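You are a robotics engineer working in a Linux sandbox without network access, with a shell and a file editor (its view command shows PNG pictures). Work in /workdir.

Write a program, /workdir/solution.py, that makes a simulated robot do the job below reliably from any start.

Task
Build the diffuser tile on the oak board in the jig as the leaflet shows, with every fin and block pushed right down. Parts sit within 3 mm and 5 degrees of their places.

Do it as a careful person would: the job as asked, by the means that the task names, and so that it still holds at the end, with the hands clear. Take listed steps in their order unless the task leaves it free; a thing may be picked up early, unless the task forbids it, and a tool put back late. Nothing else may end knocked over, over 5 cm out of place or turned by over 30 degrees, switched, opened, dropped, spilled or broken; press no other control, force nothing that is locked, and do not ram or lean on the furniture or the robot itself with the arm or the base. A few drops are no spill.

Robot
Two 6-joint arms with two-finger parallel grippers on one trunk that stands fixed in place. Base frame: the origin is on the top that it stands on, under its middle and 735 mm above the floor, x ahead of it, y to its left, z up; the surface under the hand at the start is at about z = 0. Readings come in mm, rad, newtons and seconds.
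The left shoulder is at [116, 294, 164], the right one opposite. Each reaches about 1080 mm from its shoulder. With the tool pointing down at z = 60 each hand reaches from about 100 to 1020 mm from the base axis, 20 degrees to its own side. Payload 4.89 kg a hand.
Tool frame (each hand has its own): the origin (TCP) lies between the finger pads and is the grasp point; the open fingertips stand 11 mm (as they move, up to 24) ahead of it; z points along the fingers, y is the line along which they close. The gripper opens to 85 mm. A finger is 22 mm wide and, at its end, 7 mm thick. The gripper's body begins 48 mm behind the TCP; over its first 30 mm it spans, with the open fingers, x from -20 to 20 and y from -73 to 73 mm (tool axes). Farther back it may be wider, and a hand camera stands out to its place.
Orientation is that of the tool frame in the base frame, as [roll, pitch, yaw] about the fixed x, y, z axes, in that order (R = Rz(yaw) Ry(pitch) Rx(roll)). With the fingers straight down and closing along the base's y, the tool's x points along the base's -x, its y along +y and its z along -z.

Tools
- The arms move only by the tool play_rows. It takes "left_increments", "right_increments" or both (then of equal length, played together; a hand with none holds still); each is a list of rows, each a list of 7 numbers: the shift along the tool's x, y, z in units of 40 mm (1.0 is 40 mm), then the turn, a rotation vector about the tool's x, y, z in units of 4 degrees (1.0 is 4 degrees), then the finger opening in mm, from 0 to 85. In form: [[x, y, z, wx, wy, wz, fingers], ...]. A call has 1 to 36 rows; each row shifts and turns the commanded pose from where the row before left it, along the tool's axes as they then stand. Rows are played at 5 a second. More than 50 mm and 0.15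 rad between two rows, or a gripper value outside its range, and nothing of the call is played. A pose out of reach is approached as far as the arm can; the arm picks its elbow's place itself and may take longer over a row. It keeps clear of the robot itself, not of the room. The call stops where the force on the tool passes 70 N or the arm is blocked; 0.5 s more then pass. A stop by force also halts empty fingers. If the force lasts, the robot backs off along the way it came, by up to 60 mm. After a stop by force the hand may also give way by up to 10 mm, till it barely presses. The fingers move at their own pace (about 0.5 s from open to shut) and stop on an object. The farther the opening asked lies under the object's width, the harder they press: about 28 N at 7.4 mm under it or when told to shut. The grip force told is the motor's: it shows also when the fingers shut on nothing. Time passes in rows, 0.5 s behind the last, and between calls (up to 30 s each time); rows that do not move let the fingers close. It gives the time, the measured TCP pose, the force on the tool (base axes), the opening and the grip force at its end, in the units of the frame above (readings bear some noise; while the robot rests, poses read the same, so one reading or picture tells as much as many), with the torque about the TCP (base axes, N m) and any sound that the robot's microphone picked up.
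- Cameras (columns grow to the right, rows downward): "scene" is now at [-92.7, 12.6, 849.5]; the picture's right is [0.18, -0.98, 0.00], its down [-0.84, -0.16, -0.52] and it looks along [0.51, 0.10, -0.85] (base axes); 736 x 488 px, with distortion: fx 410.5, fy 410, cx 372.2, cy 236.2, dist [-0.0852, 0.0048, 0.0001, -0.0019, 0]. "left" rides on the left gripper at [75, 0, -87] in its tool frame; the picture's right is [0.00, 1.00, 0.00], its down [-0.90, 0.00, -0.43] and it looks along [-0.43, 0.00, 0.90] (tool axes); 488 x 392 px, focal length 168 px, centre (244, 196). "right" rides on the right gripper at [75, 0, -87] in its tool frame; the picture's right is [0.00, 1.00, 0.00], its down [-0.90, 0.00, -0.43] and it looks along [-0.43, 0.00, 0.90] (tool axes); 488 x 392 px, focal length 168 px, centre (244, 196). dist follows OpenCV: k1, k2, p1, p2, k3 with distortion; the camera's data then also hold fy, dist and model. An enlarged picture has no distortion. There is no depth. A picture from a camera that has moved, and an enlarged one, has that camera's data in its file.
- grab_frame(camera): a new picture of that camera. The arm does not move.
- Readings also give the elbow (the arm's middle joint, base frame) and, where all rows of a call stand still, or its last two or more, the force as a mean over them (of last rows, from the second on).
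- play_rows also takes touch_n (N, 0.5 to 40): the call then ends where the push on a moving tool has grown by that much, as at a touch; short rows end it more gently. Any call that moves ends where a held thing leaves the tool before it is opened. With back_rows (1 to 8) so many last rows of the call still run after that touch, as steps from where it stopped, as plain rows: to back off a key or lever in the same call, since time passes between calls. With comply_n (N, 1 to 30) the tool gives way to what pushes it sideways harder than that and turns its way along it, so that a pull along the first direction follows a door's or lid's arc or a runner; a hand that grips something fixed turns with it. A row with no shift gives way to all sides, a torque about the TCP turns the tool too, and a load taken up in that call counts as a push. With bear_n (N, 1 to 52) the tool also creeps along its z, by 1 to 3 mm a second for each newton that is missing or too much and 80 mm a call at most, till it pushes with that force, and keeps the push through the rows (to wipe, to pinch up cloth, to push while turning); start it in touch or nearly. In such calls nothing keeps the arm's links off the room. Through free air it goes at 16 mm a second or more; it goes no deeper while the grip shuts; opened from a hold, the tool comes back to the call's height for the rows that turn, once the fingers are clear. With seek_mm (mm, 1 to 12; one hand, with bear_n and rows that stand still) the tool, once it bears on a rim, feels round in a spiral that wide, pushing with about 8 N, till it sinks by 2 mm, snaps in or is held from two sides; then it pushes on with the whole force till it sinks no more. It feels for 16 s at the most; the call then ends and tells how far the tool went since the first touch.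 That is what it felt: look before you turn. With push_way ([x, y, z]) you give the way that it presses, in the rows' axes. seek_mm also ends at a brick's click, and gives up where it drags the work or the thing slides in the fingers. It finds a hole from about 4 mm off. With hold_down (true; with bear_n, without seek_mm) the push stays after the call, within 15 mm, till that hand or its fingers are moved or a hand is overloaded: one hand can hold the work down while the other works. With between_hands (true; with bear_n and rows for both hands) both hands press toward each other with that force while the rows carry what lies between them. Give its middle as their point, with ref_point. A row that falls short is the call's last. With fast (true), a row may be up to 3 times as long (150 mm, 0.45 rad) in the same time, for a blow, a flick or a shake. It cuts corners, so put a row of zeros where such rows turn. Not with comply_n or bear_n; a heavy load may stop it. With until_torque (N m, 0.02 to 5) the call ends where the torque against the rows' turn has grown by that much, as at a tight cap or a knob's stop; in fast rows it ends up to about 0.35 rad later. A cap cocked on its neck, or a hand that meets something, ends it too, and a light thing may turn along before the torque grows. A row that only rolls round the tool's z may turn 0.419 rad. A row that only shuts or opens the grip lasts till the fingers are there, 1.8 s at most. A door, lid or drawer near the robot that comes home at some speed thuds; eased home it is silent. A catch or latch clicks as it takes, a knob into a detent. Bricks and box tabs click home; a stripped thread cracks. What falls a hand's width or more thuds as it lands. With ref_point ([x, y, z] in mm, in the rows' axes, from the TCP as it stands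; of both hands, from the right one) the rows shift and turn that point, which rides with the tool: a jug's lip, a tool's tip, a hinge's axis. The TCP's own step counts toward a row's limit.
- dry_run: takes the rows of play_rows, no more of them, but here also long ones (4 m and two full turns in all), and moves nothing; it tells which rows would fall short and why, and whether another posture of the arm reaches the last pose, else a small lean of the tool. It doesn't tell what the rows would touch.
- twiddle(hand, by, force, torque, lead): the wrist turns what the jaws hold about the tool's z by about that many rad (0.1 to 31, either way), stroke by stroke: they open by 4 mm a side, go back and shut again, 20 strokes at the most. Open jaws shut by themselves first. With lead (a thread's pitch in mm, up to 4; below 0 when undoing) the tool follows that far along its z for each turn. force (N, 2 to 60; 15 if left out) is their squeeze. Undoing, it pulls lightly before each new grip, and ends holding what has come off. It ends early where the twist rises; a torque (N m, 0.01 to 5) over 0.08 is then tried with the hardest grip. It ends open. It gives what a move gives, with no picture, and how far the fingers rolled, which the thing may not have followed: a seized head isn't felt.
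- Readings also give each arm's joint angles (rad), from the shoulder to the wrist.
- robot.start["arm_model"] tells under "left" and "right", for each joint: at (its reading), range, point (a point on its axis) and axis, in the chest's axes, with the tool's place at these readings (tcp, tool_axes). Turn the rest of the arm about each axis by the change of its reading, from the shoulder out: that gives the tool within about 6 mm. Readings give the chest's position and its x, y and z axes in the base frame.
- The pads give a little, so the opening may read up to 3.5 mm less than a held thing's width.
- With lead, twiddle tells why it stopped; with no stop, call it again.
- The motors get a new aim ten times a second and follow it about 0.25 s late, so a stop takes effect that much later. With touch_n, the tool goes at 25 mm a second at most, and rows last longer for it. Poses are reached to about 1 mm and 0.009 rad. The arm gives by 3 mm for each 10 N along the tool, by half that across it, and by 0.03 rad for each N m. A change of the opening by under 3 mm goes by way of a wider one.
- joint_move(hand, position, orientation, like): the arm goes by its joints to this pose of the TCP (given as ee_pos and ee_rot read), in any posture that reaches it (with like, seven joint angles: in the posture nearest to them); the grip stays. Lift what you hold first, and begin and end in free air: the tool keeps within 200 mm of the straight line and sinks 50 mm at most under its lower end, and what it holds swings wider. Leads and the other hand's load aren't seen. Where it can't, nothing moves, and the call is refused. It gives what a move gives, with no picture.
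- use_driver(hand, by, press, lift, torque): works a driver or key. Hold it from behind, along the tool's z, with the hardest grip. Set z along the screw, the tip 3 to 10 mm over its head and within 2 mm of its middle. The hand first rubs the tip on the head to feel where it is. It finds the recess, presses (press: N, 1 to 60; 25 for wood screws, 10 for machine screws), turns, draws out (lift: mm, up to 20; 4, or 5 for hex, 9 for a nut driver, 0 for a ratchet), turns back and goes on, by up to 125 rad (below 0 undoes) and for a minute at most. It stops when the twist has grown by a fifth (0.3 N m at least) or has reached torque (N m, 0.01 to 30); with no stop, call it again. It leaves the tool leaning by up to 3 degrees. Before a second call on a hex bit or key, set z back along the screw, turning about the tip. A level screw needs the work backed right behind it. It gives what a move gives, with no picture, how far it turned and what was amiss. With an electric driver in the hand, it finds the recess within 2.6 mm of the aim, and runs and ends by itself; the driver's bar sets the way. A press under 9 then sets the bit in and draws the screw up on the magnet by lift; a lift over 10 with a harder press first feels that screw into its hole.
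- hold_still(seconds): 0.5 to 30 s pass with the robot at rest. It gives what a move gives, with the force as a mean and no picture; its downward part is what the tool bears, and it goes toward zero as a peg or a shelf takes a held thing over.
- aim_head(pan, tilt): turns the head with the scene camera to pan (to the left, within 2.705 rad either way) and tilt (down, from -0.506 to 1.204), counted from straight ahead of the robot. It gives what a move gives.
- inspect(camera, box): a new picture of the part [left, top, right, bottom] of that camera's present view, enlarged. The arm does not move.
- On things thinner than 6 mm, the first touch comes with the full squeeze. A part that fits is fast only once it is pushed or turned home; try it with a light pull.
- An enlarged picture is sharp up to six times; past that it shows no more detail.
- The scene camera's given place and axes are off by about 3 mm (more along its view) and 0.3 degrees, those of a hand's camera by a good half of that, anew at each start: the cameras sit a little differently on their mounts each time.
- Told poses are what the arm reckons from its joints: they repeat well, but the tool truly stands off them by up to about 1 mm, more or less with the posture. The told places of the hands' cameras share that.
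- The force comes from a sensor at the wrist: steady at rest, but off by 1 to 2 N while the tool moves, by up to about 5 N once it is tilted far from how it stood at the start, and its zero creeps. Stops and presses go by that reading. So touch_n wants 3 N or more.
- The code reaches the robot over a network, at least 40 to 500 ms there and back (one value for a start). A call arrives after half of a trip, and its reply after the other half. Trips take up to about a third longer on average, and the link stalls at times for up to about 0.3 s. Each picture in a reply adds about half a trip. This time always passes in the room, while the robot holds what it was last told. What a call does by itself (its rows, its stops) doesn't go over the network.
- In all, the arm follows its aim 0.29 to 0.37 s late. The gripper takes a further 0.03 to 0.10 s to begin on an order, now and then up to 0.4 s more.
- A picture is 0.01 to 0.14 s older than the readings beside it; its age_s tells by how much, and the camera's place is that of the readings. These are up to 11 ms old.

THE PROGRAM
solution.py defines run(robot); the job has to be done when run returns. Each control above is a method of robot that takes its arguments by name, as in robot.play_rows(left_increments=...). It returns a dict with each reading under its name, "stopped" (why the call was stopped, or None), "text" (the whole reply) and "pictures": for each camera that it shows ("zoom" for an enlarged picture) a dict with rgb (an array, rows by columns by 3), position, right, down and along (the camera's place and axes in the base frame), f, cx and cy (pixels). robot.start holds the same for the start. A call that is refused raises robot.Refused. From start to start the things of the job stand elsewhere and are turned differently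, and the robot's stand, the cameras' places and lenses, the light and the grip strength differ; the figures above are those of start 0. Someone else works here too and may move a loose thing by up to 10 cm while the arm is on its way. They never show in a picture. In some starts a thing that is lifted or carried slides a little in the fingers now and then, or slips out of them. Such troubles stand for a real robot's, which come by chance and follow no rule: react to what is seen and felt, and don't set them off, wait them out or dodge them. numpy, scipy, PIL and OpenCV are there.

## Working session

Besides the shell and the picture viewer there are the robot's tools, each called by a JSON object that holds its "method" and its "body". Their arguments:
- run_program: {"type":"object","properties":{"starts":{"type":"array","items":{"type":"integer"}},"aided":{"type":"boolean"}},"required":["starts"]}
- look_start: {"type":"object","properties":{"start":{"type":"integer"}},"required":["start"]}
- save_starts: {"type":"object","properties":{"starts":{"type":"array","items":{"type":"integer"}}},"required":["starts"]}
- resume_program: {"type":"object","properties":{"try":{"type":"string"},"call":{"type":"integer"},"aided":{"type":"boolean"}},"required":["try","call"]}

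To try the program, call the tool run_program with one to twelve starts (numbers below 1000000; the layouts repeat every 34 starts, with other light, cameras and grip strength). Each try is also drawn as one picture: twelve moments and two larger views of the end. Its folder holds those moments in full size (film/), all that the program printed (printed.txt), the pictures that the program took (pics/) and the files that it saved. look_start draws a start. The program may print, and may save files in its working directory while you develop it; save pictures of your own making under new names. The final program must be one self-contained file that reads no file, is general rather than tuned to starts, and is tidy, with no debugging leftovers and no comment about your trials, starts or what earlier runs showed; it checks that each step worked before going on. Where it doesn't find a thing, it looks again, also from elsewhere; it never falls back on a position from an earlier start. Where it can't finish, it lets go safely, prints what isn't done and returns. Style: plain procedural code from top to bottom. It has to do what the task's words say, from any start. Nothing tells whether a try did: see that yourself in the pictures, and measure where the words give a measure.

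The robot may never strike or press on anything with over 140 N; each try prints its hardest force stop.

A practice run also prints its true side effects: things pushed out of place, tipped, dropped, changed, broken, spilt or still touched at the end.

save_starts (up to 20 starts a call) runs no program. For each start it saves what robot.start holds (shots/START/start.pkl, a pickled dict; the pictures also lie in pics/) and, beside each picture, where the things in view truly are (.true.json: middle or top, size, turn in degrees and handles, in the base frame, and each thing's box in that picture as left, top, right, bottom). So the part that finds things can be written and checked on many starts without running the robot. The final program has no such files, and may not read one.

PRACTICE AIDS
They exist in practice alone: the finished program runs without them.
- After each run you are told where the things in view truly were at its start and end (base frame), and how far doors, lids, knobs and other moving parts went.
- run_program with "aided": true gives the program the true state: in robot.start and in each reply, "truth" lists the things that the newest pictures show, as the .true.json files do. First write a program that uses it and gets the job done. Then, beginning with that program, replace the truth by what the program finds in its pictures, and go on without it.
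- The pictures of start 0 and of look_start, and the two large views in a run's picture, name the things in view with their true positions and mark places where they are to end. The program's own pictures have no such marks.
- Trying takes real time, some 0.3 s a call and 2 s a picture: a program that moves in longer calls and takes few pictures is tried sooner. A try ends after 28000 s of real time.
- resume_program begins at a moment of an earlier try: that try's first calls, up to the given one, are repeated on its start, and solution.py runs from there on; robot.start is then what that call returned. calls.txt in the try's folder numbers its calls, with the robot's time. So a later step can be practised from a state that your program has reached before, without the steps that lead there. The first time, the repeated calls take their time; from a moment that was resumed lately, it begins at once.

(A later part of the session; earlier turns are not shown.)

```bash
cd /workdir; cat src/30_vision.py src/40_survey.py
```

```text
# ---------------------------------------------------------------- seeing

MOUNT = np.array([[0, -0.9026, -0.4305, 75], [1, 0, 0, 0], [0, -0.4305, 0.9026, -86.6], [0, 0, 0, 1]])
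UNSEEN, UNKNOWN, TABLE, CARD, WOOD = range(5)
SHADE = {"birch": WOOD, "walnut": WOOD, "yellow": 5, "teal": 6, "red": 7}
TABLE_TINT = np.array([0.81, 1.0, 1.2])


def project(view, points, mount=None):
    local = carry(inverse(view.tool @ (view.mount if mount is None else mount)), points)
    return local[..., :2] * (view.f / np.maximum(local[..., 2:], 1)) + view.centre


def table_tint(rgb):
    """The camera's colour cast, judged by the blue table; None where too little of it shows."""
    pixels = rgb.reshape(-1, 3) + 4.0
    blue = pixels[(pixels[:, 2] > 1.13 * pixels[:, 0]) & (pixels[:, 2] > 1.03 * pixels[:, 1]) & (pixels[:, 2] > 60)]
    return np.median(blue / blue[:, 1:2], 0) / TABLE_TINT if len(blue) > 8000 else None


def shades(rgb, tint):
    smooth = cv2.GaussianBlur(((rgb + 4.0) / tint / 255).astype(np.float32), (0, 0), 0.7)
    hue, strength, light = cv2.split(cv2.cvtColor(smooth, cv2.COLOR_RGB2HSV))
    hue = (hue + 75) % 360 - 75
    rules = ((UNKNOWN, light < 0.07), (CARD, (strength < 0.15) & (light > 0.5)),
             (TABLE, (hue > 200) & (hue < 235) & (strength > 0.18)),
             (SHADE["teal"], (hue > 160) & (hue <= 200) & (strength > 0.24)),
             (SHADE["red"], (hue < 14) & (strength > 0.25)),
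             (SHADE["yellow"], (hue > 38.5) & (hue < 60) & (strength > 0.55)),
             (WOOD, (hue > 0) & (hue < 62) & (strength > 0.15)))
    return np.select([rule for _, rule in rules], [shade for shade, _ in rules], UNKNOWN).astype(np.uint8)


def look(job, hand, window=None):
    """A picture from a hand's camera, with each pixel sorted by colour and the robot blanked out."""
    if window:
        picture = job.robot.inspect(camera=hand, box=list(window))["pictures"]["zoom"]
    else:
        picture = job.robot.grab_frame(camera=hand)["pictures"][hand]
    rgb = np.asarray(picture["rgb"])
    tint = None if window else table_tint(rgb)
    if tint is not None:
        job.tints[hand].append(tint)
    view = Record(rgb=rgb, tool=tool_pose(job.reading, hand), mount=job.mount[hand], f=picture["f"],
                  centre=np.array([picture["cx"], picture["cy"]]) - 0.5,
                  shades=shades(rgb, np.median(job.tints[hand] or [np.ones(3)], 0)))
    rows, columns = np.indices(rgb.shape[:2])
    across, down = np.abs(columns - view.centre[0]) / view.f, (rows - view.centre[1]) / view.f
    view.shades[(down > 0.06) & ((across > (job.reading[hand + "_width"] / 2 - 2) / 135) | (down > 0.55))] = UNSEEN
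    balls = np.vstack([standing_balls(job, hand)[:LINK_BALLS - 2], standing_balls(job, OTHER[hand]), *map(pedestal, SIDE)])
    balls = balls[carry(inverse(view.tool @ view.mount), balls[:, :3])[:, 2] > 1.5 * balls[:, 3]]
    view.shades[silhouettes(view, [ball[:3] + WAYS * ball[3] * 1.3 for ball in balls])] = UNSEEN
    return view


def silhouettes(view, bodies):
    """Marks the pixels that any of these convex bodies, each given by its corners, takes up."""
    marks = np.zeros(view.shades.shape, np.uint8)
    for corners in bodies:
        cv2.fillConvexPoly(marks, cv2.convexHull(np.clip(project(view, corners), -9000, 9000).astype(np.int32)), 1)
    return marks > 0


def swollen(thing, margin):
    return carry(thing.pose, (thing.corners[:, None] + margin * WAYS).reshape(-1, 3))


def shades_at(views, points):
    found = []
    for view in views:
        pixel = np.clip(project(view, points) + 1.5, 0, np.array(view.shades.shape[::-1]) + 1).astype(int)
        found.append(np.pad(view.shades, 1)[pixel[..., 1], pixel[..., 0]])
    return np.array(found)


def match(views, pattern, places):
    """How well a pattern fits at each (x, y, yaw): its inside has its colour, and some view sees past its outline."""
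    def seen(points):
        cos, sin = np.cos(places[:, 2:]), np.sin(places[:, 2:])
        x, y, z = points.T
        return shades_at(views, np.stack(np.broadcast_arrays(places[:, :1] + cos * x - sin * y,
                                                             places[:, 1:2] + sin * x + cos * y, z), -1))

    inside, around = seen(pattern.inside), seen(pattern.around)
    filled = np.isin(inside, pattern.shades).sum(0) / np.maximum((inside != UNSEEN).sum(0), 1)
    hollow = (inside == TABLE).sum(0) > 0.27 * (inside != UNSEEN).sum(0)
    free = np.where((around == TABLE).any(0), 1, 0.6 * ~np.isin(around, [UNSEEN, *pattern.shades]).all(0))
    in_view = [np.maximum((shown != UNSEEN).any(0).mean(1), 0.7) for shown in (inside, around)]
    return np.mean(filled * ~hollow, 1) / in_view[0] * (1 - np.mean(hollow, 1)) * np.mean(free, 1) / in_view[1]


def refine(views, pattern, place):
    """Climbs from a rough (x, y, yaw) to the best fit nearby."""
    steps = grid(*[np.arange(-2, 3)] * 3) * (1, 1, 1 / np.abs(pattern.around[:, :2]).max())
    for stride in pattern.stride * np.array([0.5, 0.35, 0.2, 0.1, 0.05]):
        places = place + steps * stride
        scores = match(views, pattern, places)
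        place = places[scores.argmax()] if stride > 0.3 * pattern.stride else places[scores > scores.max() - 2e-3].mean(0)
    return Record(score=scores.max(), pose=spot(place[0], place[1], 0, place[2]))


def search(views, pattern, middle, extent, count=1):
    """The best separate fits of a pattern within extent (x, y) either way of a pose, the best first."""
    places = carry(middle, grid(*[np.arange(-half, half + 1, pattern.stride) for half in extent], [0])) * (1, 1, 0)
    core = shades_at(views, places[:, None] + ring(3 * pattern.stride, 3 * pattern.stride, pattern.inside[:, 2].mean(), 2))
    places = places[np.isin(core, pattern.shades).sum((0, 2)) > 0.12 * (core != UNSEEN).sum((0, 2))]
    turns = np.arange(0, pattern.symmetry, 1.2 * pattern.stride / np.abs(pattern.around[:, :2]).max())
    scores = np.concatenate([match(views, pattern, places + (0, 0, yaw)) for yaw in turns])
    places = np.vstack([places + (0, 0, yaw) for yaw in turns])
    fits = []
    while len(fits) < 4 + 4 * count and np.any(scores > 0.05):
        rough = places[scores.argmax()]
        fits.append(refine(views, pattern, rough))
        alike = np.cos((places[:, 2] - rough[2]) * 2 * np.pi / pattern.symmetry) > 0
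        scores[alike & (np.hypot(*(places - rough)[:, :2].T) < pattern.apart / 2)] = 0
    kept = []
    for fit in sorted(fits, key=lambda fit: -fit.score):
        if fit.score > pattern.least and all(distance(fit.pose, other.pose) > pattern.apart for other in kept):
            kept.append(fit)
    return kept[:count]


def ring(length, width, height, count):
    """Points along the four sides of a rectangle."""
    along = np.linspace(-0.4, 0.4, count)
    return np.vstack([grid(along * length, (-width / 2, width / 2), [height]),
                      grid((-length / 2, length / 2), along * width, [height])])


def leaflet_pattern():
    def on_card(across, up):
        x, share = grid(across, up).T
        return np.c_[x, -97 + 151 * share, 265 * share]

    up = np.linspace(0.1, 0.95, 6)
    inside = np.vstack([ring(400, 175, 1, 5), on_card((-200, 200), up), on_card(np.linspace(-160, 160, 7), (0.05, 0.85, 0.95))])
    around = np.vstack([ring(445, 220, 0, 6), on_card((-222, 222), up), on_card(np.linspace(-190, 190, 7), (1.05, 1.2))])
    return Record(inside=inside, around=around, shades=[CARD], stride=24, symmetry=2 * np.pi, apart=330, least=0.25)


def board_pattern():
    return Record(inside=np.vstack([ring(182, 182, BOARD_TOP, 6), ring(90, 90, BOARD_TOP, 2)]),
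                  around=np.vstack([ring(150, 204, BOARD_TOP, 6)[:12], ring(204, 150, BOARD_TOP, 6)[12:]]),
                  shades=[WOOD, SHADE["yellow"]], stride=10, symmetry=np.pi / 2, apart=100, least=0.72)


def rack_pattern():
    lanes = (np.arange(4) - 1.5) * RACK_PITCH
    inside = np.vstack([grid((-78, -60, -40, 0, 40, 60, 78), lanes, [36]), grid((-45, 0, 45), (-36, 0, 36), [RACK_FLOOR])])
    around = np.vstack([grid((-75, 75), (-72, -36, 0, 36, 72), (25, 42)), grid((-92, 92), lanes, [36]),
                        grid((-45, -15, 15, 45), (-76, 76), [10])])
    return Record(inside=inside, around=around, shades=[WOOD, SHADE["yellow"], SHADE["red"]], stride=8, symmetry=np.pi,
                  apart=140, least=0.62)


def block_pattern(kind, size, gaps):
    """A block that takes up this length, width and height, probed at these gaps from its faces."""
    length, width, height = size
    inside = [ring(length - 2 * gap, width - 2 * gap, z, 3) for gap in gaps for z in (gap, height - gap)]
    around = [ring(length + 2 * gap, width + 2 * gap, z, 3) for gap in gaps for z in (0, height)]
    return Record(inside=np.vstack(inside), around=np.vstack(around), shades=[SHADE[kind]], stride=6,
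                  symmetry=np.pi / 2 if length == width else np.pi, apart=38, least=0.25)


def fin_pattern(top):
    """A standing fin, told by the end at its -x, which overhangs the table."""
    end = np.array([-82, -80, -77, -64])
    return Record(inside=np.vstack([grid(end, (-2, -1, 1, 2), [top]), grid(np.linspace(-50, 80, 6), [0], [top])]),
                  around=np.vstack([grid(end, (-6, -4, 4, 6), [top]), grid((-90, -87, -85), (-1.5, 0, 1.5), [top])]),
                  shades=[WOOD, SHADE["yellow"], SHADE["red"]])


def outline(corners, spacing):
    """Points along a chain of corners, each paired with one just ahead of it."""
    pairs = []
    for a, b in zip(np.array(corners, float), np.array(corners[1:], float)):
        count = max(3, round(np.linalg.norm(b - a) / spacing))
        pairs += [(a + (b - a) * share, a + (b - a) * (share + 0.01)) for share in np.arange(1, count + 1) / (count + 1)]
    return np.array(pairs)


def nearest_edges(view, pairs, reach, signed):
    """For pairs of pixels along edges: the sharpest step across each, its normal, and whether it is a clear one."""
    along = pairs[:, 1] - pairs[:, 0]
    along /= np.linalg.norm(along, axis=1, keepdims=True)
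    normal = along[:, ::-1] * (-1, 1)
    offsets = np.arange(-reach - 1, reach + 1.1, 0.5)
    pixels = (pairs[:, :1] + normal[:, None] * offsets[:, None]).astype(np.float32)
    picture = cv2.GaussianBlur(view.rgb.astype(np.float32), (0, 0), 1.0)
    profile = np.mean([cv2.remap(picture, pixels + np.float32(aside * along[:, None]), None, cv2.INTER_LINEAR,
                                 borderMode=cv2.BORDER_REPLICATE) for aside in (-2, 0, 2)], 0)
    steps = profile[:, 2:] - profile[:, :-2]
    steps = steps.mean(2) if signed else np.linalg.norm(steps, axis=2) / np.sqrt(3)
    best = np.clip(steps.argmax(1), 1, steps.shape[1] - 2)
    before, peak, after = (steps[np.arange(len(best)), best + k] for k in (-1, 0, 1))
    offset = offsets[best + 1] + 0.25 * (before - after) / np.minimum(before - 2 * peak + after, -1e-6)
    inside = ((pairs[:, 0] > reach + 3) & (pairs[:, 0] < np.array(picture.shape[1::-1]) - reach - 3)).all(1)
    return pairs[:, 0] + normal * offset[:, None], normal, inside & (peak > 1.5) & (peak >= before) & (peak >= after)


def fit_edges(views, pixels_of, numbers, stiffness, reaches, signed):
    """Adjusts numbers till the edges pixels_of(view, numbers) lie on the pictures' own; also gives how many then do."""
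    expected = numbers.copy()

    def misses(trial):
        return [((pixels_of(view, trial)[:, 0] - found) * normal).sum(1) * clear
                for view, (found, normal, clear) in zip(views, edges)]

    for reach in reaches:
        edges = [nearest_edges(view, pixels_of(view, numbers), reach, signed) for view in views]
        numbers = least_squares(lambda trial: np.concatenate([*misses(trial), (trial - expected) * stiffness]),
                                numbers, loss="soft_l1", f_scale=reach / 6).x
    return numbers, np.mean([(np.abs(miss) < 1) & clear for miss, (_, _, clear) in zip(misses(numbers), edges)])


# ---------------------------------------------------------------- finding things

SURVEY_HEIGHT, CLOSE_WINDOW = 480, (114, 50, 374, 259)
LANES = (np.arange(4) - 1.5) * PITCH


def new_part(kind, pose):
    return Record(kind=kind, pose=pose, corners=box(*SIZE[kind]), seen_from=None, lost=False, misses=0, drags=0, presses=0)


def without(things, thing):
    return [other for other in things if other is not thing]


def hide_leaflets(job, views):
    for view in views:
        view.shades[silhouettes(view, [carry(leaflet, np.minimum(LEAFLET, (999, 54, 999))) for leaflet in job.leaflets])] = UNSEEN


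def wood_as_yellow(job, view):
    """The view with whatever has the colour of wood, but lies away from all wooden things, taken for glaring yellow."""
    wooden = silhouettes(view, [swollen(thing, 5) for thing in job.fixtures + job.parts if thing.kind in ("board", "jig", "rack", *FINS)])
    return Record(**{**vars(view), "shades": np.where((view.shades == WOOD) & ~wooden, SHADE["yellow"], view.shades)})


def look_around(job):
    """Raises both hands where they stand and looks all round from there."""
    for hand in SIDE:
        straight(job, hand, shift(0, 0, max(SURVEY_HEIGHT - job.aim[hand][2, 3], 0)) @ job.aim[hand])
    views = []
    for hand in SIDE:
        stand = posture_of(hand, job.aim[hand])
        for roll in (2.9, 1.5, 0, -1.5):
            travel(job, hand, skeleton(hand, np.r_[stand[:5], roll][None])[1][0])
            views.append(look(job, hand))
    return views


def go(job, hand, goal, also=()):
    """Travels to a pose once the other arm is out of the way of it and of the poses in also."""
    ends = np.array([posture_of(hand, tool) for tool in (job.aim[hand], goal, *also)])
    make_way(job, hand, np.vstack([leg(ends[0], ends[1], 120), ends[1:]]))
    travel(job, hand, goal)


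def look_at(job, point, favourite, height=400, aside=(0, 0), window=None):
    """A picture of a point, with the camera as nearly above it, or that far aside, as a hand gets; None if neither does."""
    options = []
    for hand in SIDE:
        now = posture_of(hand, job.aim[hand])
        postures = grid(np.arange(-1.9, 2, 0.1), np.arange(270, 860, 45), [height + HAND - 164], [0], [0], np.arange(-3, 4) * 0.8)
        cameras = skeleton(hand, postures)[1] @ MOUNT
        x, y, z = (inverse(cameras) @ np.r_[point, 1]).T[:3]
        cost = (np.linalg.norm(cameras[:, :2, 3] - point[:2] - aside, axis=1) + 150 * np.abs(y / z + 0.5)
                + 250 * (hand != favourite) + 10 * np.abs(postures[:, 5] - now[5]))
        framed = np.flatnonzero((np.abs(x) < (0.5 if window else 0.9) * z) & (y < -0.15 * z) & (y > -0.9 * z))
        framed = framed[np.argsort(cost[framed])][:200]
        if len(framed):
            options += [(cost[k], hand, cameras[k]) for k in framed[clearance(job, hand, postures[framed], 85, alone=True) > 20]]
    for _, hand, camera in sorted(options, key=lambda option: option[0])[:4]:
        try:
            job.opening[hand] = 85
            go(job, hand, camera @ inverse(MOUNT))
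        except Setback:
            continue
        return look(job, hand, window)
    return None


def find_fixtures(job, views):
    """Finds the leaflets, the board and the racks with their fins; returns whether all of them are there."""
    table = shift(520, 0, 0), (680, 850)
    job.leaflets = [fit.pose for fit in search(views, leaflet_pattern(), *table, 2)]
    job.fixtures = [Record(kind="leaflet", pose=pose, corners=(LEAFLET[:, None] + 12 * WAYS).reshape(-1, 3))
                    for pose in job.leaflets]
    boards = search(views, board_pattern(), *table)
    if not boards or not job.leaflets:
        return False
    behind = np.mean(job.leaflets, 0)[:3, 3] - boards[0].pose[:3, 3]
    job.board = max((boards[0].pose @ turn(0, 0, k * np.pi / 2) for k in range(4)), key=lambda pose: pose[:3, 1] @ behind)
    racks = [fit.pose for fit in search(views, rack_pattern(), job.board, (450, 350), 2)]
    job.fixtures += [Record(kind="board", pose=job.board, corners=box(190, 190, BOARD_TOP)),
                     *(Record(kind="jig", pose=job.board @ shift(*corner), corners=box(40, 40, 10)) for corner in box(180, 180, 0)[::2]),
                     Record(kind="door", pose=job.board @ shift(DOOR - 200, 0, -100), corners=box(400, 4000, 2000))]
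    job.room_behind = ROOM_BEHIND
    job.fixtures += [Record(kind="rack", pose=pose, corners=box(124, 128, 20)) for pose in racks]
    lanes = (np.arange(4) - 1.5) * RACK_PITCH
    racks.sort(key=lambda pose: -brightness(views, carry(pose, grid(np.linspace(-60, 60, 9), lanes, (30, 40)))))
    job.parts = [new_part(kind, pose @ shift(0, y, RACK_FLOOR)) for kind, pose in zip(FINS, racks) for y in lanes]
    return len(job.leaflets) == len(racks) == 2


def brightness(views, points):
    levels = []
    for view in views:
        pixels = project(view, points[shades_at([view], points)[0] == WOOD]).round().astype(int)
        levels += list(view.rgb[pixels[:, 1], pixels[:, 0], 1])
    return np.median(levels or [0])


def find_blocks(job, views, middle, extent, gaps):
    """Brings what is known of the standing blocks up to date with what these pictures show around a pose; gives those seen."""
    views, seen = [wood_as_yellow(job, view) for view in views], []
    for kind in BLOCKS:
        fits = search(views, block_pattern(kind, SIZE[kind], gaps), middle, extent, 6)
        fits = [fit for fit in fits if fit.score > 0.45 and on_table(job, fit.pose)
                and np.abs((inverse(job.board) @ fit.pose)[:2, 3]).max() > 100]
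        for part in [part for part in job.parts if part.kind == kind]:
            bare = (shades_at(views, middle_of(part) + ring(24, 24, 0, 2)) == TABLE).any(0).mean() > 0.6
            if not stands_well(part):
                fits = [fit for fit in fits if distance(part.pose, fit.pose) > 50]
            elif bare or any(distance(part.pose, fit.pose) < 36 for fit in fits):
                job.parts = without(job.parts, part)
        seen += [new_part(kind, fit.pose) for fit in fits[:3]]
    job.parts += seen
    return seen


def find_fin(view, kind, guess):
    """The pose of a fin that stands near a guess whose -x is toward the camera; or None."""
    length, width, height = SIZE[kind]
    places = carry(guess, grid(np.arange(-20, 21), np.arange(-12, 13), [0])) * (1, 1, 0) + (0, 0, yaw_of(guess))
    scores = match([view], fin_pattern(guess[2, 3] + height), places)
    if scores.max() < 0.6:
        return None
    x, y, yaw = places[scores > scores.max() - 0.01].mean(0)
    top = [(a * length / 2, b * width / 2, height) for a, b in ((-1, -1), (1, -1), (1, 1), (-1, 1), (-1, -1))]
    edges = np.vstack([outline(top, 4), outline(top[3:], 0.5)])

    def pose_of(numbers):
        return spot(x, y, guess[2, 3], yaw) @ spot(numbers[0] - 75, numbers[1], 0, numbers[2] / 80) @ shift(75, 0, 0)

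    fits = [fit_edges([view], lambda view, numbers: project(view, carry(pose_of(numbers), edges)), np.array([0, 0, skew]),
                      np.array([1, 3, 1]), (3, 2, 2), False) for skew in np.arange(-4.5, 4.6, 1.5)]
    return pose_of(max(fits, key=lambda fit: fit[1])[0])


def on_table(job, pose):
    """Whether a place lies on the table, in front of the leaflets' backs."""
    x, y, _ = (inverse(job.board) @ pose)[:3, 3]
    return -420 < y < 300 and abs(x) < 660


def survey(job):
    views = look_around(job)
    found = find_fixtures(job, views)
    for point in grid((500, 300, 700), (0, 250, -250), [0]):
        if not found:
            views += filter(None, [look_at(job, point, "left", SURVEY_HEIGHT)])
            found = find_fixtures(job, views)
    if not found:
        raise Setback("the board, the racks and the leaflets were not all found")
    favourite = "left" if job.board[1, 3] > -60 else "right"
    for x in (-400, 0, 400):
        views += filter(None, [look_at(job, carry(job.board, np.array([x, -20, 0])), favourite)])
    if not find_fixtures(job, views):
        raise Setback("the board, the racks and the leaflets were not all found")
    hide_leaflets(job, views)
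    job.views = views
    find_blocks(job, views, job.board, (780, 480), (4, 7))


def calibrate(job, hand, height):
    """Fits the board's place and the camera's mount together, to the grooves as seen from all round; says if that worked."""
    tools = [job.board @ shift(0, 0, height) @ DOWN @ turn(0, 0, k * np.pi / 4) for k in range(8)]
    tools = sorted((tool for tool in tools if room_for(job, hand, [tool], 85) > 10), key=lambda tool: posture_of(hand, tool)[5])
    if len(tools) < 3:
        return False
    views = []
    for tool in [tools[k] for k in np.linspace(0, len(tools) - 1, min(4, len(tools))).round().astype(int)]:
        go(job, hand, tool)
        views.append(look(job, hand, CLOSE_WINDOW))
    grooves = np.vstack([outline([(x, y + side, BOARD_TOP) for x, side in ((-84, -3.45), (84, -3.45), (84, 3.45), (-84, 3.45),
                                                                           (-84, -3.45))], 11) for y in LANES])

    def poses(numbers):
        mount = shift(*MOUNT[:3, 3] + numbers[4:7]) @ turn(*numbers[7:] / 200, 0) @ shift(*-MOUNT[:3, 3]) @ MOUNT
        return job.board @ spot(*numbers[:3], numbers[3] / 100), mount

    def pixels_of(view, numbers):
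        board, mount = poses(numbers)
        return project(view, carry(board, grooves), mount)

    numbers, share = fit_edges(views, pixels_of, np.zeros(9), np.r_[0, 0, 0.5, 0, [0.2] * 5], (16, 12, 8, 5, 3, 3), True)
    if share < 0.5:
        return False
    board, job.mount[hand] = poses(numbers)
    job.boards[hand] = raised(board, np.clip(press(job, hand, board @ shift(0, 0, BOARD_TOP), 12), -2, 2))
    straight(job, hand, raised(job.aim[hand], 80))
    return True
```

```bash
cd /workdir; cat src/45_locate.py; cat w/dev.py
```

```text
# ---------------------------------------------------------------- finding a part that may lie any way up

WIDE_WINDOW = (104, 0, 384, 225)
SLOT_WIDTH, SLOT_DEPTH, RACK_TOP = 6.6, 20, 20


def middle_of(part):
    return carry(part.pose, np.array([0, 0, SIZE[part.kind][2] / 2]))


def marks_on(kind):
    """Points about a part's middle: on its edges, with their axis and the normals beside them, on its faces, and inside."""
    half, unit = np.array(SIZE[kind]) / 2, np.eye(3)
    edges, faces = [], []
    if kind in BLOCKS:
        for (a, b, c), s, t in itertools.product(((0, 1, 2), (1, 2, 0), (2, 0, 1)), (-1, 1), (-1, 1)):
            edges += [(half * (share * unit[a] + s * unit[b] + t * unit[c]), a, s * unit[b], t * unit[c]) for share in (-0.6, 0, 0.6)]
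            faces += [(half * (side * unit[a] + 0.7 * s * unit[b] + 0.7 * t * unit[c]), side * unit[a], half[b] * half[c])
                      for side in (-1, 1)]
    else:
        up = unit[2] * (1 if kind == "birch" else -1)
        for side in (unit[1], -unit[1]):
            plain, slotted = side * half - up * half, side * half + up * half
            edges += [(plain + x * unit[0], 0, side, -up) for x in (-76, -52, -20, 20, 52, 76)]
            edges += [(slotted + x * unit[0], 0, side, up) for x in (-78, -56, -38, 0, 38, 56, 78)]
            for way in (unit[0], -unit[0]):
                edges += [((side + way + share * up) * half, 2, side, way) for share in (-0.7, -0.25, 0.25, 0.7)]
                edges += [(slotted + x * unit[0] + way * SLOT_WIDTH / 2 - up * SLOT_DEPTH / 2, 2, side, side) for x in LANES]
            faces += [((side + share * up) * half + x * unit[0], side, half[0] * half[2] / 2.5)
                      for x in (-79, -47, 0, 47, 79) for share in (-0.75, 0.75)]
        faces += [(way * half + x * unit[0], way, half[0] * half[1]) for x in (-79, -47, 47, 79) for way in (up, -up)]
    inner = grid((-75, -55, -39, -8, 8, 39, 55, 75), [0], (-14, 0, 14)) if kind in FINS else grid(*np.outer(half - 3, (-1, 0, 1)))
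    points, axes, normals, others = (np.array(column) for column in zip(*edges))
    spots, facing, areas = (np.array(column) for column in zip(*faces))
    return Record(points=np.vstack([points, points + 3 * (normals + others), spots]), axes=axes, others=others,
                  normals=np.vstack([normals, facing]), depths=(np.vstack([points, spots]) * np.vstack([normals, facing])).sum(1),
                  areas=areas / (4 * np.prod(np.sort(half)[1:])), inner=inner, half=half)


def unexplained(job, view, kind, part=None):
    """Pixels that have this kind's colour, and those of them that no other known thing accounts for."""
    if kind in FINS:
        own = np.isin(view.shades, (WOOD, SHADE["yellow"], SHADE["red"]))
        alike = [thing for thing in job.fixtures + job.parts if thing.kind not in ("door", "teal")]
    else:
        own = wood_as_yellow(job, view).shades == SHADE[kind]
        alike = [thing for thing in job.fixtures + job.parts if thing.kind == kind]
    return own, own & ~silhouettes(view, [swollen(thing, 5) for thing in without(alike, part)])


def evidence(job, view, part):
    """Adds to a view how far each pixel is from an edge in each of eight directions, and what its colour says for the part."""
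    picture = cv2.GaussianBlur(np.sqrt(view.rgb.astype(np.float32) + 4), (0, 0), 1.1)
    across, down = (cv2.Sobel(picture, cv2.CV_32F, dx, 1 - dx) for dx in (1, 0))
    strongest = np.hypot(across, down).argmax(2)[..., None]
    across, down = (np.take_along_axis(slope, strongest, 2)[..., 0] for slope in (across, down))
    lines = (cv2.Canny((100 * across).astype(np.int16), (100 * down).astype(np.int16), 80, 150, L2gradient=True) > 0)
    lines &= view.shades != UNSEEN
    direction = np.arctan2(across, -down)
    view.gaps = [cv2.distanceTransform(np.uint8(~lines | (np.cos(2 * direction - k * np.pi / 4) < 0.75)), cv2.DIST_L2, 3)
                 for k in range(8)]
    own, fresh = unexplained(job, view, part.kind, part)
    fins = silhouettes(view, [swollen(thing, 1) for thing in without(job.fixtures + job.parts, part) if thing.kind in FINS])
    colour = np.select([fresh, own | (view.shades <= UNKNOWN), fins & (view.shades == WOOD)], [1.0, 0.0, -0.2], -1.5)
    view.colour = np.pad(cv2.GaussianBlur(colour, (0, 0), 1.5), 1)


def height_map(job, part, middle, rack):
    """The tops of the known things on a 1 mm grid of 600 x 600 about a point, with the racks taken to be that high."""
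    heights = np.zeros((600, 600), np.float32)
    for thing in without(job.fixtures + job.parts, part):
        if thing.kind not in ("leaflet", "door"):
            corners = carry(thing.pose, box(124, 128, rack) if thing.kind == "rack" else thing.corners)
            outline = cv2.convexHull((corners[:, 1::-1] - middle[1::-1] + 300).round().astype(np.int32))
            heights = np.maximum(heights, cv2.fillConvexPoly(np.zeros_like(heights), outline, corners[:, 2].max()))
    return lambda points: heights[tuple(np.moveaxis(np.clip(points[..., :2] - middle[:2] + 300.5, 0, 599).astype(int), -1, 0))]


def pose_scores(views, marks, turns, middles, heights, supports):
    """How well each pose's edges lie on edges and its outline on its colour, less what it sinks into things or floats."""
    inner = marks.inner @ turns.transpose(0, 2, 1) + middles[:, None]
    scores = (-0.1 * np.clip(heights(inner) - inner[..., 2], 0, 10).mean(1)
              - 0.01 * np.clip((inner[..., 2] - supports(inner)).min(1) - 9, 0, 20))
    count = len(marks.axes)
    for view in views:
        camera = inverse(view.tool @ view.mount)
        axes, centres = (camera[:3, :3] @ turns).transpose(0, 2, 1), carry(camera, middles)
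        local = marks.points @ axes + centres[:, None]
        rays = local[..., :2] / local[..., 2:]
        pixels = np.clip(rays * view.f + view.centre + 1.5, 0, np.array(view.colour.shape[::-1]) - 1).astype(int)
        columns, rows = pixels[..., 0], pixels[..., 1]
        eye = -np.einsum("nij,nj->ni", axes, centres)
        facing = eye @ marks.normals.T - marks.depths
        shown = np.add(facing[:, :count] > 0, eye @ marks.others.T > (marks.points[:count] * marks.others).sum(1), dtype=int)
        along = axes[:, marks.axes, :2] - rays[:, :count] * axes[:, marks.axes, 2:]
        direction = np.round(np.arctan2(along[..., 1], along[..., 0]) * 8 / np.pi).astype(int) % 8
        colour = view.colour[rows[:, count:], columns[:, count:]]
        on_edges = view.nearness[direction, rows[:, :count], columns[:, :count]] * (shown > 0)
        spilling = np.maximum(colour[:, :count], 0) * (shown == 1)
        on_colour = (colour[:, count:] * np.maximum(facing[:, count:], 0)) @ marks.areas / np.linalg.norm(eye, axis=1)
        scores += ((on_edges - 0.7 * spilling).mean(1) / 0.7 + 0.3 * on_colour) / len(views)
    return scores


def resting_poses(part, marks, supports, count, chance):
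    """Random turns and middles in which the part might have come to rest near its pose."""
    def sometimes(share, values):
        return values * (chance.random(count) < share)

    quarter = chance.choice((-1, 0, 1), count) * np.pi / 2
    spread = (0.6, 0.15) if part.kind in FINS else (0.5, 0.5)
    angles = np.c_[yaw_of(part.pose) + chance.normal(0, 0.15, count) + sometimes(0.5, chance.uniform(-np.pi, np.pi, count)),
                   sometimes(0.4, chance.normal(0, spread[1], count)), quarter + sometimes(0.5, chance.normal(0, spread[0], count))]
    turns = Rotation.from_euler("ZYX", angles).as_matrix()
    middles = middle_of(part) + chance.normal(0, 1, (count, 3)) * chance.choice((25, 60), (count, 1))
    feet = middles + (turns @ (chance.uniform(-1, 1, (count, 3, 1)) * marks.half[:, None]))[..., 0]
    middles[:, 2] = supports(feet) + np.abs(turns[:, 2]) @ marks.half
    return turns, middles


def fit_part(job, views, part):
    """The best of many random poses, each bettered in ever smaller steps; gives the pose and its score."""
    chance, marks = np.random.default_rng(0), marks_on(part.kind)
    heights, supports = (height_map(job, part, middle_of(part), rack) for rack in (RACK_FLOOR, RACK_TOP))
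    turns, middles = resting_poses(part, marks, supports, 90000, chance)
    for view in views:
        evidence(job, view, part)
    for keep, stride, blur in ((600, 4, 8), (200, 3, 6), (60, 2, 4), (20, 1.2, 3), (8, 0.6, 2.5), (4, 0.3, 2.5)):
        for view in views:
            near = [np.exp(-(gap / blur) ** 2) for gap in view.gaps]
            view.nearness = np.array([np.pad((each - cv2.blur(each, (41, 41)) - 0.1) * (view.shades != UNSEEN), 1) for each in near])
        scores = np.concatenate([pose_scores(views, marks, turns[k:k + 5000], middles[k:k + 5000], heights, supports)
                                 for k in range(0, len(turns), 5000)])
        best = np.argsort(-scores)[:keep]
        turns, middles, tries = turns[best], middles[best], min(6000 // keep, 150)
        for _ in range(6):
            steps = chance.normal(0, stride, (keep, tries, 6)) * (chance.random((keep, tries, 6)) < 0.5)
            spins = steps[..., 3:] / np.hypot(marks.half[[1, 2, 0]], marks.half[[2, 0, 1]])
            steps[:, 0], spins[:, :5] = 0, np.vstack([(0, 0, 0), np.eye(3) * np.pi / (2 - (part.kind in FINS)), (0, 0, 0)])
            steps[:, 4, 0] *= 8
            new_turns = turns[:, None] @ Rotation.from_rotvec(spins.reshape(-1, 3)).as_matrix().reshape(keep, tries, 3, 3)
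            new_middles = middles[:, None] + steps[..., :3] @ turns.transpose(0, 2, 1)
            scores = pose_scores(views, marks, new_turns.reshape(-1, 3, 3), new_middles.reshape(-1, 3), heights,
                                 supports).reshape(keep, tries)
            best = np.arange(keep), scores.argmax(1)
            turns, middles, scores = new_turns[best], new_middles[best], scores[best]
    pose = shift(*middles[scores.argmax()])
    pose[:3, :3] = turns[scores.argmax()]
    return pose @ shift(0, 0, -marks.half[2]), scores.max()


def levelled(part):
    """The part's pose, made exact if it lies squarely on the table or stands in a rack."""
    half = np.array(SIZE[part.kind]) / 2
    pose = part.pose @ shift(0, 0, half[2])
    if part.kind in BLOCKS and pose[2, 2] < 0:
        pose = pose @ turn(np.pi, 0, 0)
    axis = np.abs(pose[2, :3]).argmax()
    lean = np.cross(pose[:3, axis] * np.sign(pose[2, axis]), (0, 0, 1))
    for floor in (0, RACK_FLOOR) if part.kind in FINS and axis == 2 else (0,):
        if np.linalg.norm(lean * half[[1, 0, 2]]) < 4 and np.linalg.norm(lean) < 0.14 and abs(pose[2, 3] - half[axis] - floor) < 3.5:
            pose = shift(*pose[:2, 3], floor + half[axis]) @ turn(*lean) @ shift(*-pose[:3, 3]) @ pose
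            break
    return pose @ shift(0, 0, -half[2])


def locate(job, part):
    """Finds a part near where it was last known to be, from three sides; forgets it if it is not there."""
    for attempt in range(3):
        point = np.r_[middle_of(part)[:2], 20]
        bearings = yaw_of(part.pose) + np.pi / 2 + attempt + np.arange(3) * 2 * np.pi / 3
        views = [look_at(job, point, job.builders[0], 170 + 50 * attempt, 80 * np.array([np.cos(a), np.sin(a)]), WIDE_WINDOW)
                 for a in bearings]
        views = [view for view in views if view]
        if len(views) > 1:
            hide_leaflets(job, views)
            pose, score = fit_part(job, views, part)
            if score > 0.3:
                part.pose, part.lost = pose, False
                part.pose = levelled(part)
                if np.linalg.norm((middle_of(part) - point)[:2]) < 80:
                    return
    if part.lost:
        job.parts = without(job.parts, part)


def look_for(job, kind):
    """Looks over the next stretch of the table for a missing part."""
    if job.searches >= 30:
        raise Setback(f"no {kind} part is found that a hand can take")
    y, x = grid((-60, -240), (0, -300, 300, -550, 550))[job.searches % 10]
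    hand = job.builders[0] if job.searches // 10 % 2 == 0 else OTHER[job.builders[0]]
    job.searches += 1
    view = look_at(job, carry(job.board, np.array([x, y, 0])), hand, 330)
    if view is None:
        return
    hide_leaflets(job, [view])
    if kind in BLOCKS:
        find_blocks(job, [view], job.board @ shift(x, y, 0), (330, 330), (3, 6))
    camera = view.tool @ view.mount
    _, _, blobs, centres = cv2.connectedComponentsWithStats(np.uint8(unexplained(job, view, kind)[1]))
    for k in np.argsort(-blobs[1:, cv2.CC_STAT_AREA])[:3] + 1:
        ray = camera[:3, :3] @ np.r_[(centres[k] - view.centre) / view.f, 1]
        place = spot(*(camera[:3, 3] + ray * (15 - camera[2, 3]) / ray[2])[:2], 0, 0)
        if blobs[k, cv2.CC_STAT_AREA] > 100 and ray[2] < -0.6 and on_table(job, place):
            job.parts.append(new_part(kind, place))
            job.parts[-1].lost = True
            return




# ======== development logger ========
import pickle, traceback, time
np.set_printoptions(precision=1, suppress=True, linewidth=200)
LOG, PICS, LIMIT = [], [], 620
def log(job, *a):
    LOG.append(f"[{job.robot.n:3d} {job.reading['time']:6.1f}] " + ' '.join(str(x) for x in a))
class Spy:
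    def __init__(s, robot): s.robot = robot; s.start = robot.start; s.Refused = robot.Refused; s.n = 0; s.truth = None; s.pic = None
    def __getattr__(s, name):
        def call(**kw):
            s.n += 1
            if s.n > LIMIT: raise RuntimeError('dev call limit')
            r = getattr(s.robot, name)(**kw); s.truth = r.get('truth', s.truth)
            if r.get('pictures'): s.pic = list(r['pictures'].values())[-1]
            return r
        return call
def xyy(T): return f"({T[0,3]:.1f},{T[1,3]:.1f},{T[2,3]:.1f},{np.degrees(yaw_of(T)):.1f})"
def true_of(job, kind, p):
    c = [t for t in job.robot.truth or [] if kind in t['name']]
    return min(c, key=lambda t: np.linalg.norm(np.array(t['centre']) - p)) if c else None
def held_truth(job, hand):
    load = job.load[hand]
    if not load: return ''
    T = tool_pose(job.reading, hand); k = load.part.kind
    c = carry(T @ load.pose, np.array([0, 0, SIZE[k][2] / 2])); t = true_of(job, k, c)
    return '' if not t else f"true-held {(np.array(t['centre']) - c) @ T[:3,:3]} tilt {t.get('tilt')} z{t['foot_top_z']}"
def wrap(name, after):
    f = globals()[name]
    def g(job, *a, **kw):
        try: r = f(job, *a, **kw)
        except Setback as e:
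            if not hasattr(e, 'told'): e.told = 1; log(job, 'SETBACK in', name, e, [ (h, xyy(job.aim[h]), job.reading[h + '_width']) for h in SIDE if job.aim[h][2,3] < 500])
            raise
        m = after(job, r, *a, **kw)
        if m: log(job, name, m)
        return r
    globals()[name] = g
def _look(job, r, hand, window=None):
    PICS.append(dict(job.robot.pic, rgb=cv2.imencode('.jpg', r.rgb[:, :, ::-1], [1, 96])[1], hand=hand, n=job.robot.n, window=window, mount=job.mount[hand], truth=job.robot.truth, tint=np.median(job.tints[hand] or [np.ones(3)], 0),
        load=job.load[hand] and (job.load[hand].part.kind, job.load[hand].pose), r={k: v for k, v in job.reading.items() if k not in ('pictures', 'text', 'truth', 'arm_model')}))
def parts_report(job, parts):
    o = []
    for p in parts:
        c = carry(p.pose, np.array([0, 0, SIZE[p.kind][2] / 2])); t = true_of(job, p.kind, c); q = 180 if p.kind in FINS else 90
        o.append(p.kind[0] + xyy(p.pose) + (f" err{c - t['centre']} {(np.degrees(yaw_of(p.pose)) - t['yaw'] + q / 2) % q - q / 2:.0f}" if t else ''))
    return ' | '.join(o)
import zlib, copy
STATES, FITS = {}, []
def snapshot(job):
    j = Record(**{k: v for k, v in vars(job).items() if k not in ('robot', 'views', 'reading')})
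    return pickle.dumps(j)
def _grasp(job, r, plan):
    STATES[job.robot.n] = snapshot(job)
    return f"{plan.hand[0]} {plan.part.kind} {plan.size} {xyy(plan.tool)} tilt {np.degrees(np.arccos(min(1,-plan.tool[2,2]))):.0f} open {plan.opening} gap {plan.gap:.0f} w {job.reading[plan.hand + '_width']} {'RELAY' if plan.rest is not None else ''}"
def _survey(job, r):
    STATES['views'] = zlib.compress(pickle.dumps([Record(**{k: v for k, v in vars(w).items() if k != 'rgb'}) for w in job.views]))
    return f"board {xyy(job.board)} leaf {[xyy(l) for l in job.leaflets]} " + ' '.join(p.kind[0] + xyy(p.pose) for p in job.parts[::4][:2] + job.parts[8:])
def _fit(job, r, views, part):
    c = carry(r[0], np.array([0, 0, SIZE[part.kind][2] / 2])); t = true_of(job, part.kind, c)
    FITS.append(dict(state=snapshot(job), index=[k for k, p in enumerate(job.parts) if p is part][0], pics=list(range(len(PICS) - len(views), len(PICS))), pose=r[0], score=r[1], truth=job.robot.truth))
    return f"#{len(PICS)-1} {part.kind} score {r[1]:.2f} mid {c} yaw {np.degrees(yaw_of(r[0])):.0f} tilt {np.degrees(np.arccos(r[0][2,2])):.0f} TRUE {t and (t['centre'], t['yaw'], t['tilt'])}"
wrap('look', _look)
wrap('play', lambda job, r, hand, tools, **kw: (f"{hand[0]} {xyy(job.aim[hand])} {'touch' if r else ''} {held_truth(job, hand)}" + (' SEEK ' + job.reading['text'][:300] if 'seek_mm' in kw else '') if job.load[hand] and (job.robot.truth or 'seek_mm' in kw) else None))
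wrap('survey', _survey)
wrap('calibrate', lambda job, r, hand, height: f"{hand} {r} board {xyy(job.boards.get(hand, job.board))} mount {job.mount[hand][:3,3]}")
wrap('look_closely', lambda job, r, plan: f"#{len(PICS)-1} {plan.hand[0]} " + (parts_report(job, [p for p in job.parts if p.seen_from is job.aim[plan.hand]]) or 'NOT SEEN ' + plan.part.kind + xyy(plan.part.pose) + str(true_of(job, plan.part.kind, plan.part.pose[:3,3]))))
wrap('look_for', lambda job, r, kind: f"#{len(PICS)-1} {kind} " + parts_report(job, [p for p in job.parts if p.kind == kind]) + ' TRUE ' + str([(t['centre'], t['yaw'], t['tilt']) for t in job.robot.truth or [] if kind in t['name']]))
wrap('grasp', _grasp)
wrap('fit_part', _fit)
wrap('push', lambda job, r, hand, goal, force: f"left {r:.1f} f {np.array(job.reading[hand + '_ft_force'])}" if job.load[hand] else f"tips {r-3:.1f} at {force}")
wrap('press_home', lambda job, r, hand, step, part: f"{step.name} done")
wrap('set_down', lambda job, r, hand, rest: f"{hand[0]} {xyy(rest)}")
wrap('hand_over', lambda job, r, hand: f"from {hand} {held_truth(job, OTHER[hand])}")
wrap('drag', lambda job, r, part: f"{part.kind} to {middle_of(part)} TRUE {true_of(job, part.kind, middle_of(part))}")
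for _n in ('insert', 'travel', 'free_hands', 'locate', 'work_toward'): wrap(_n, lambda *a, **k: None)
_run = run
def run(robot):
    spy = Spy(robot)
    try: _run(spy)
    except Exception: print(traceback.format_exc()[-900:])
    open('log.txt', 'w').write('\n'.join(LOG) + '\n'); pickle.dump(PICS, open('pics.pkl', 'wb')); pickle.dump((STATES, FITS), open('states.pkl', 'wb'))
    print('calls', spy.n, 'pics', len(PICS), LOG[-1][:12] if LOG else '')
```

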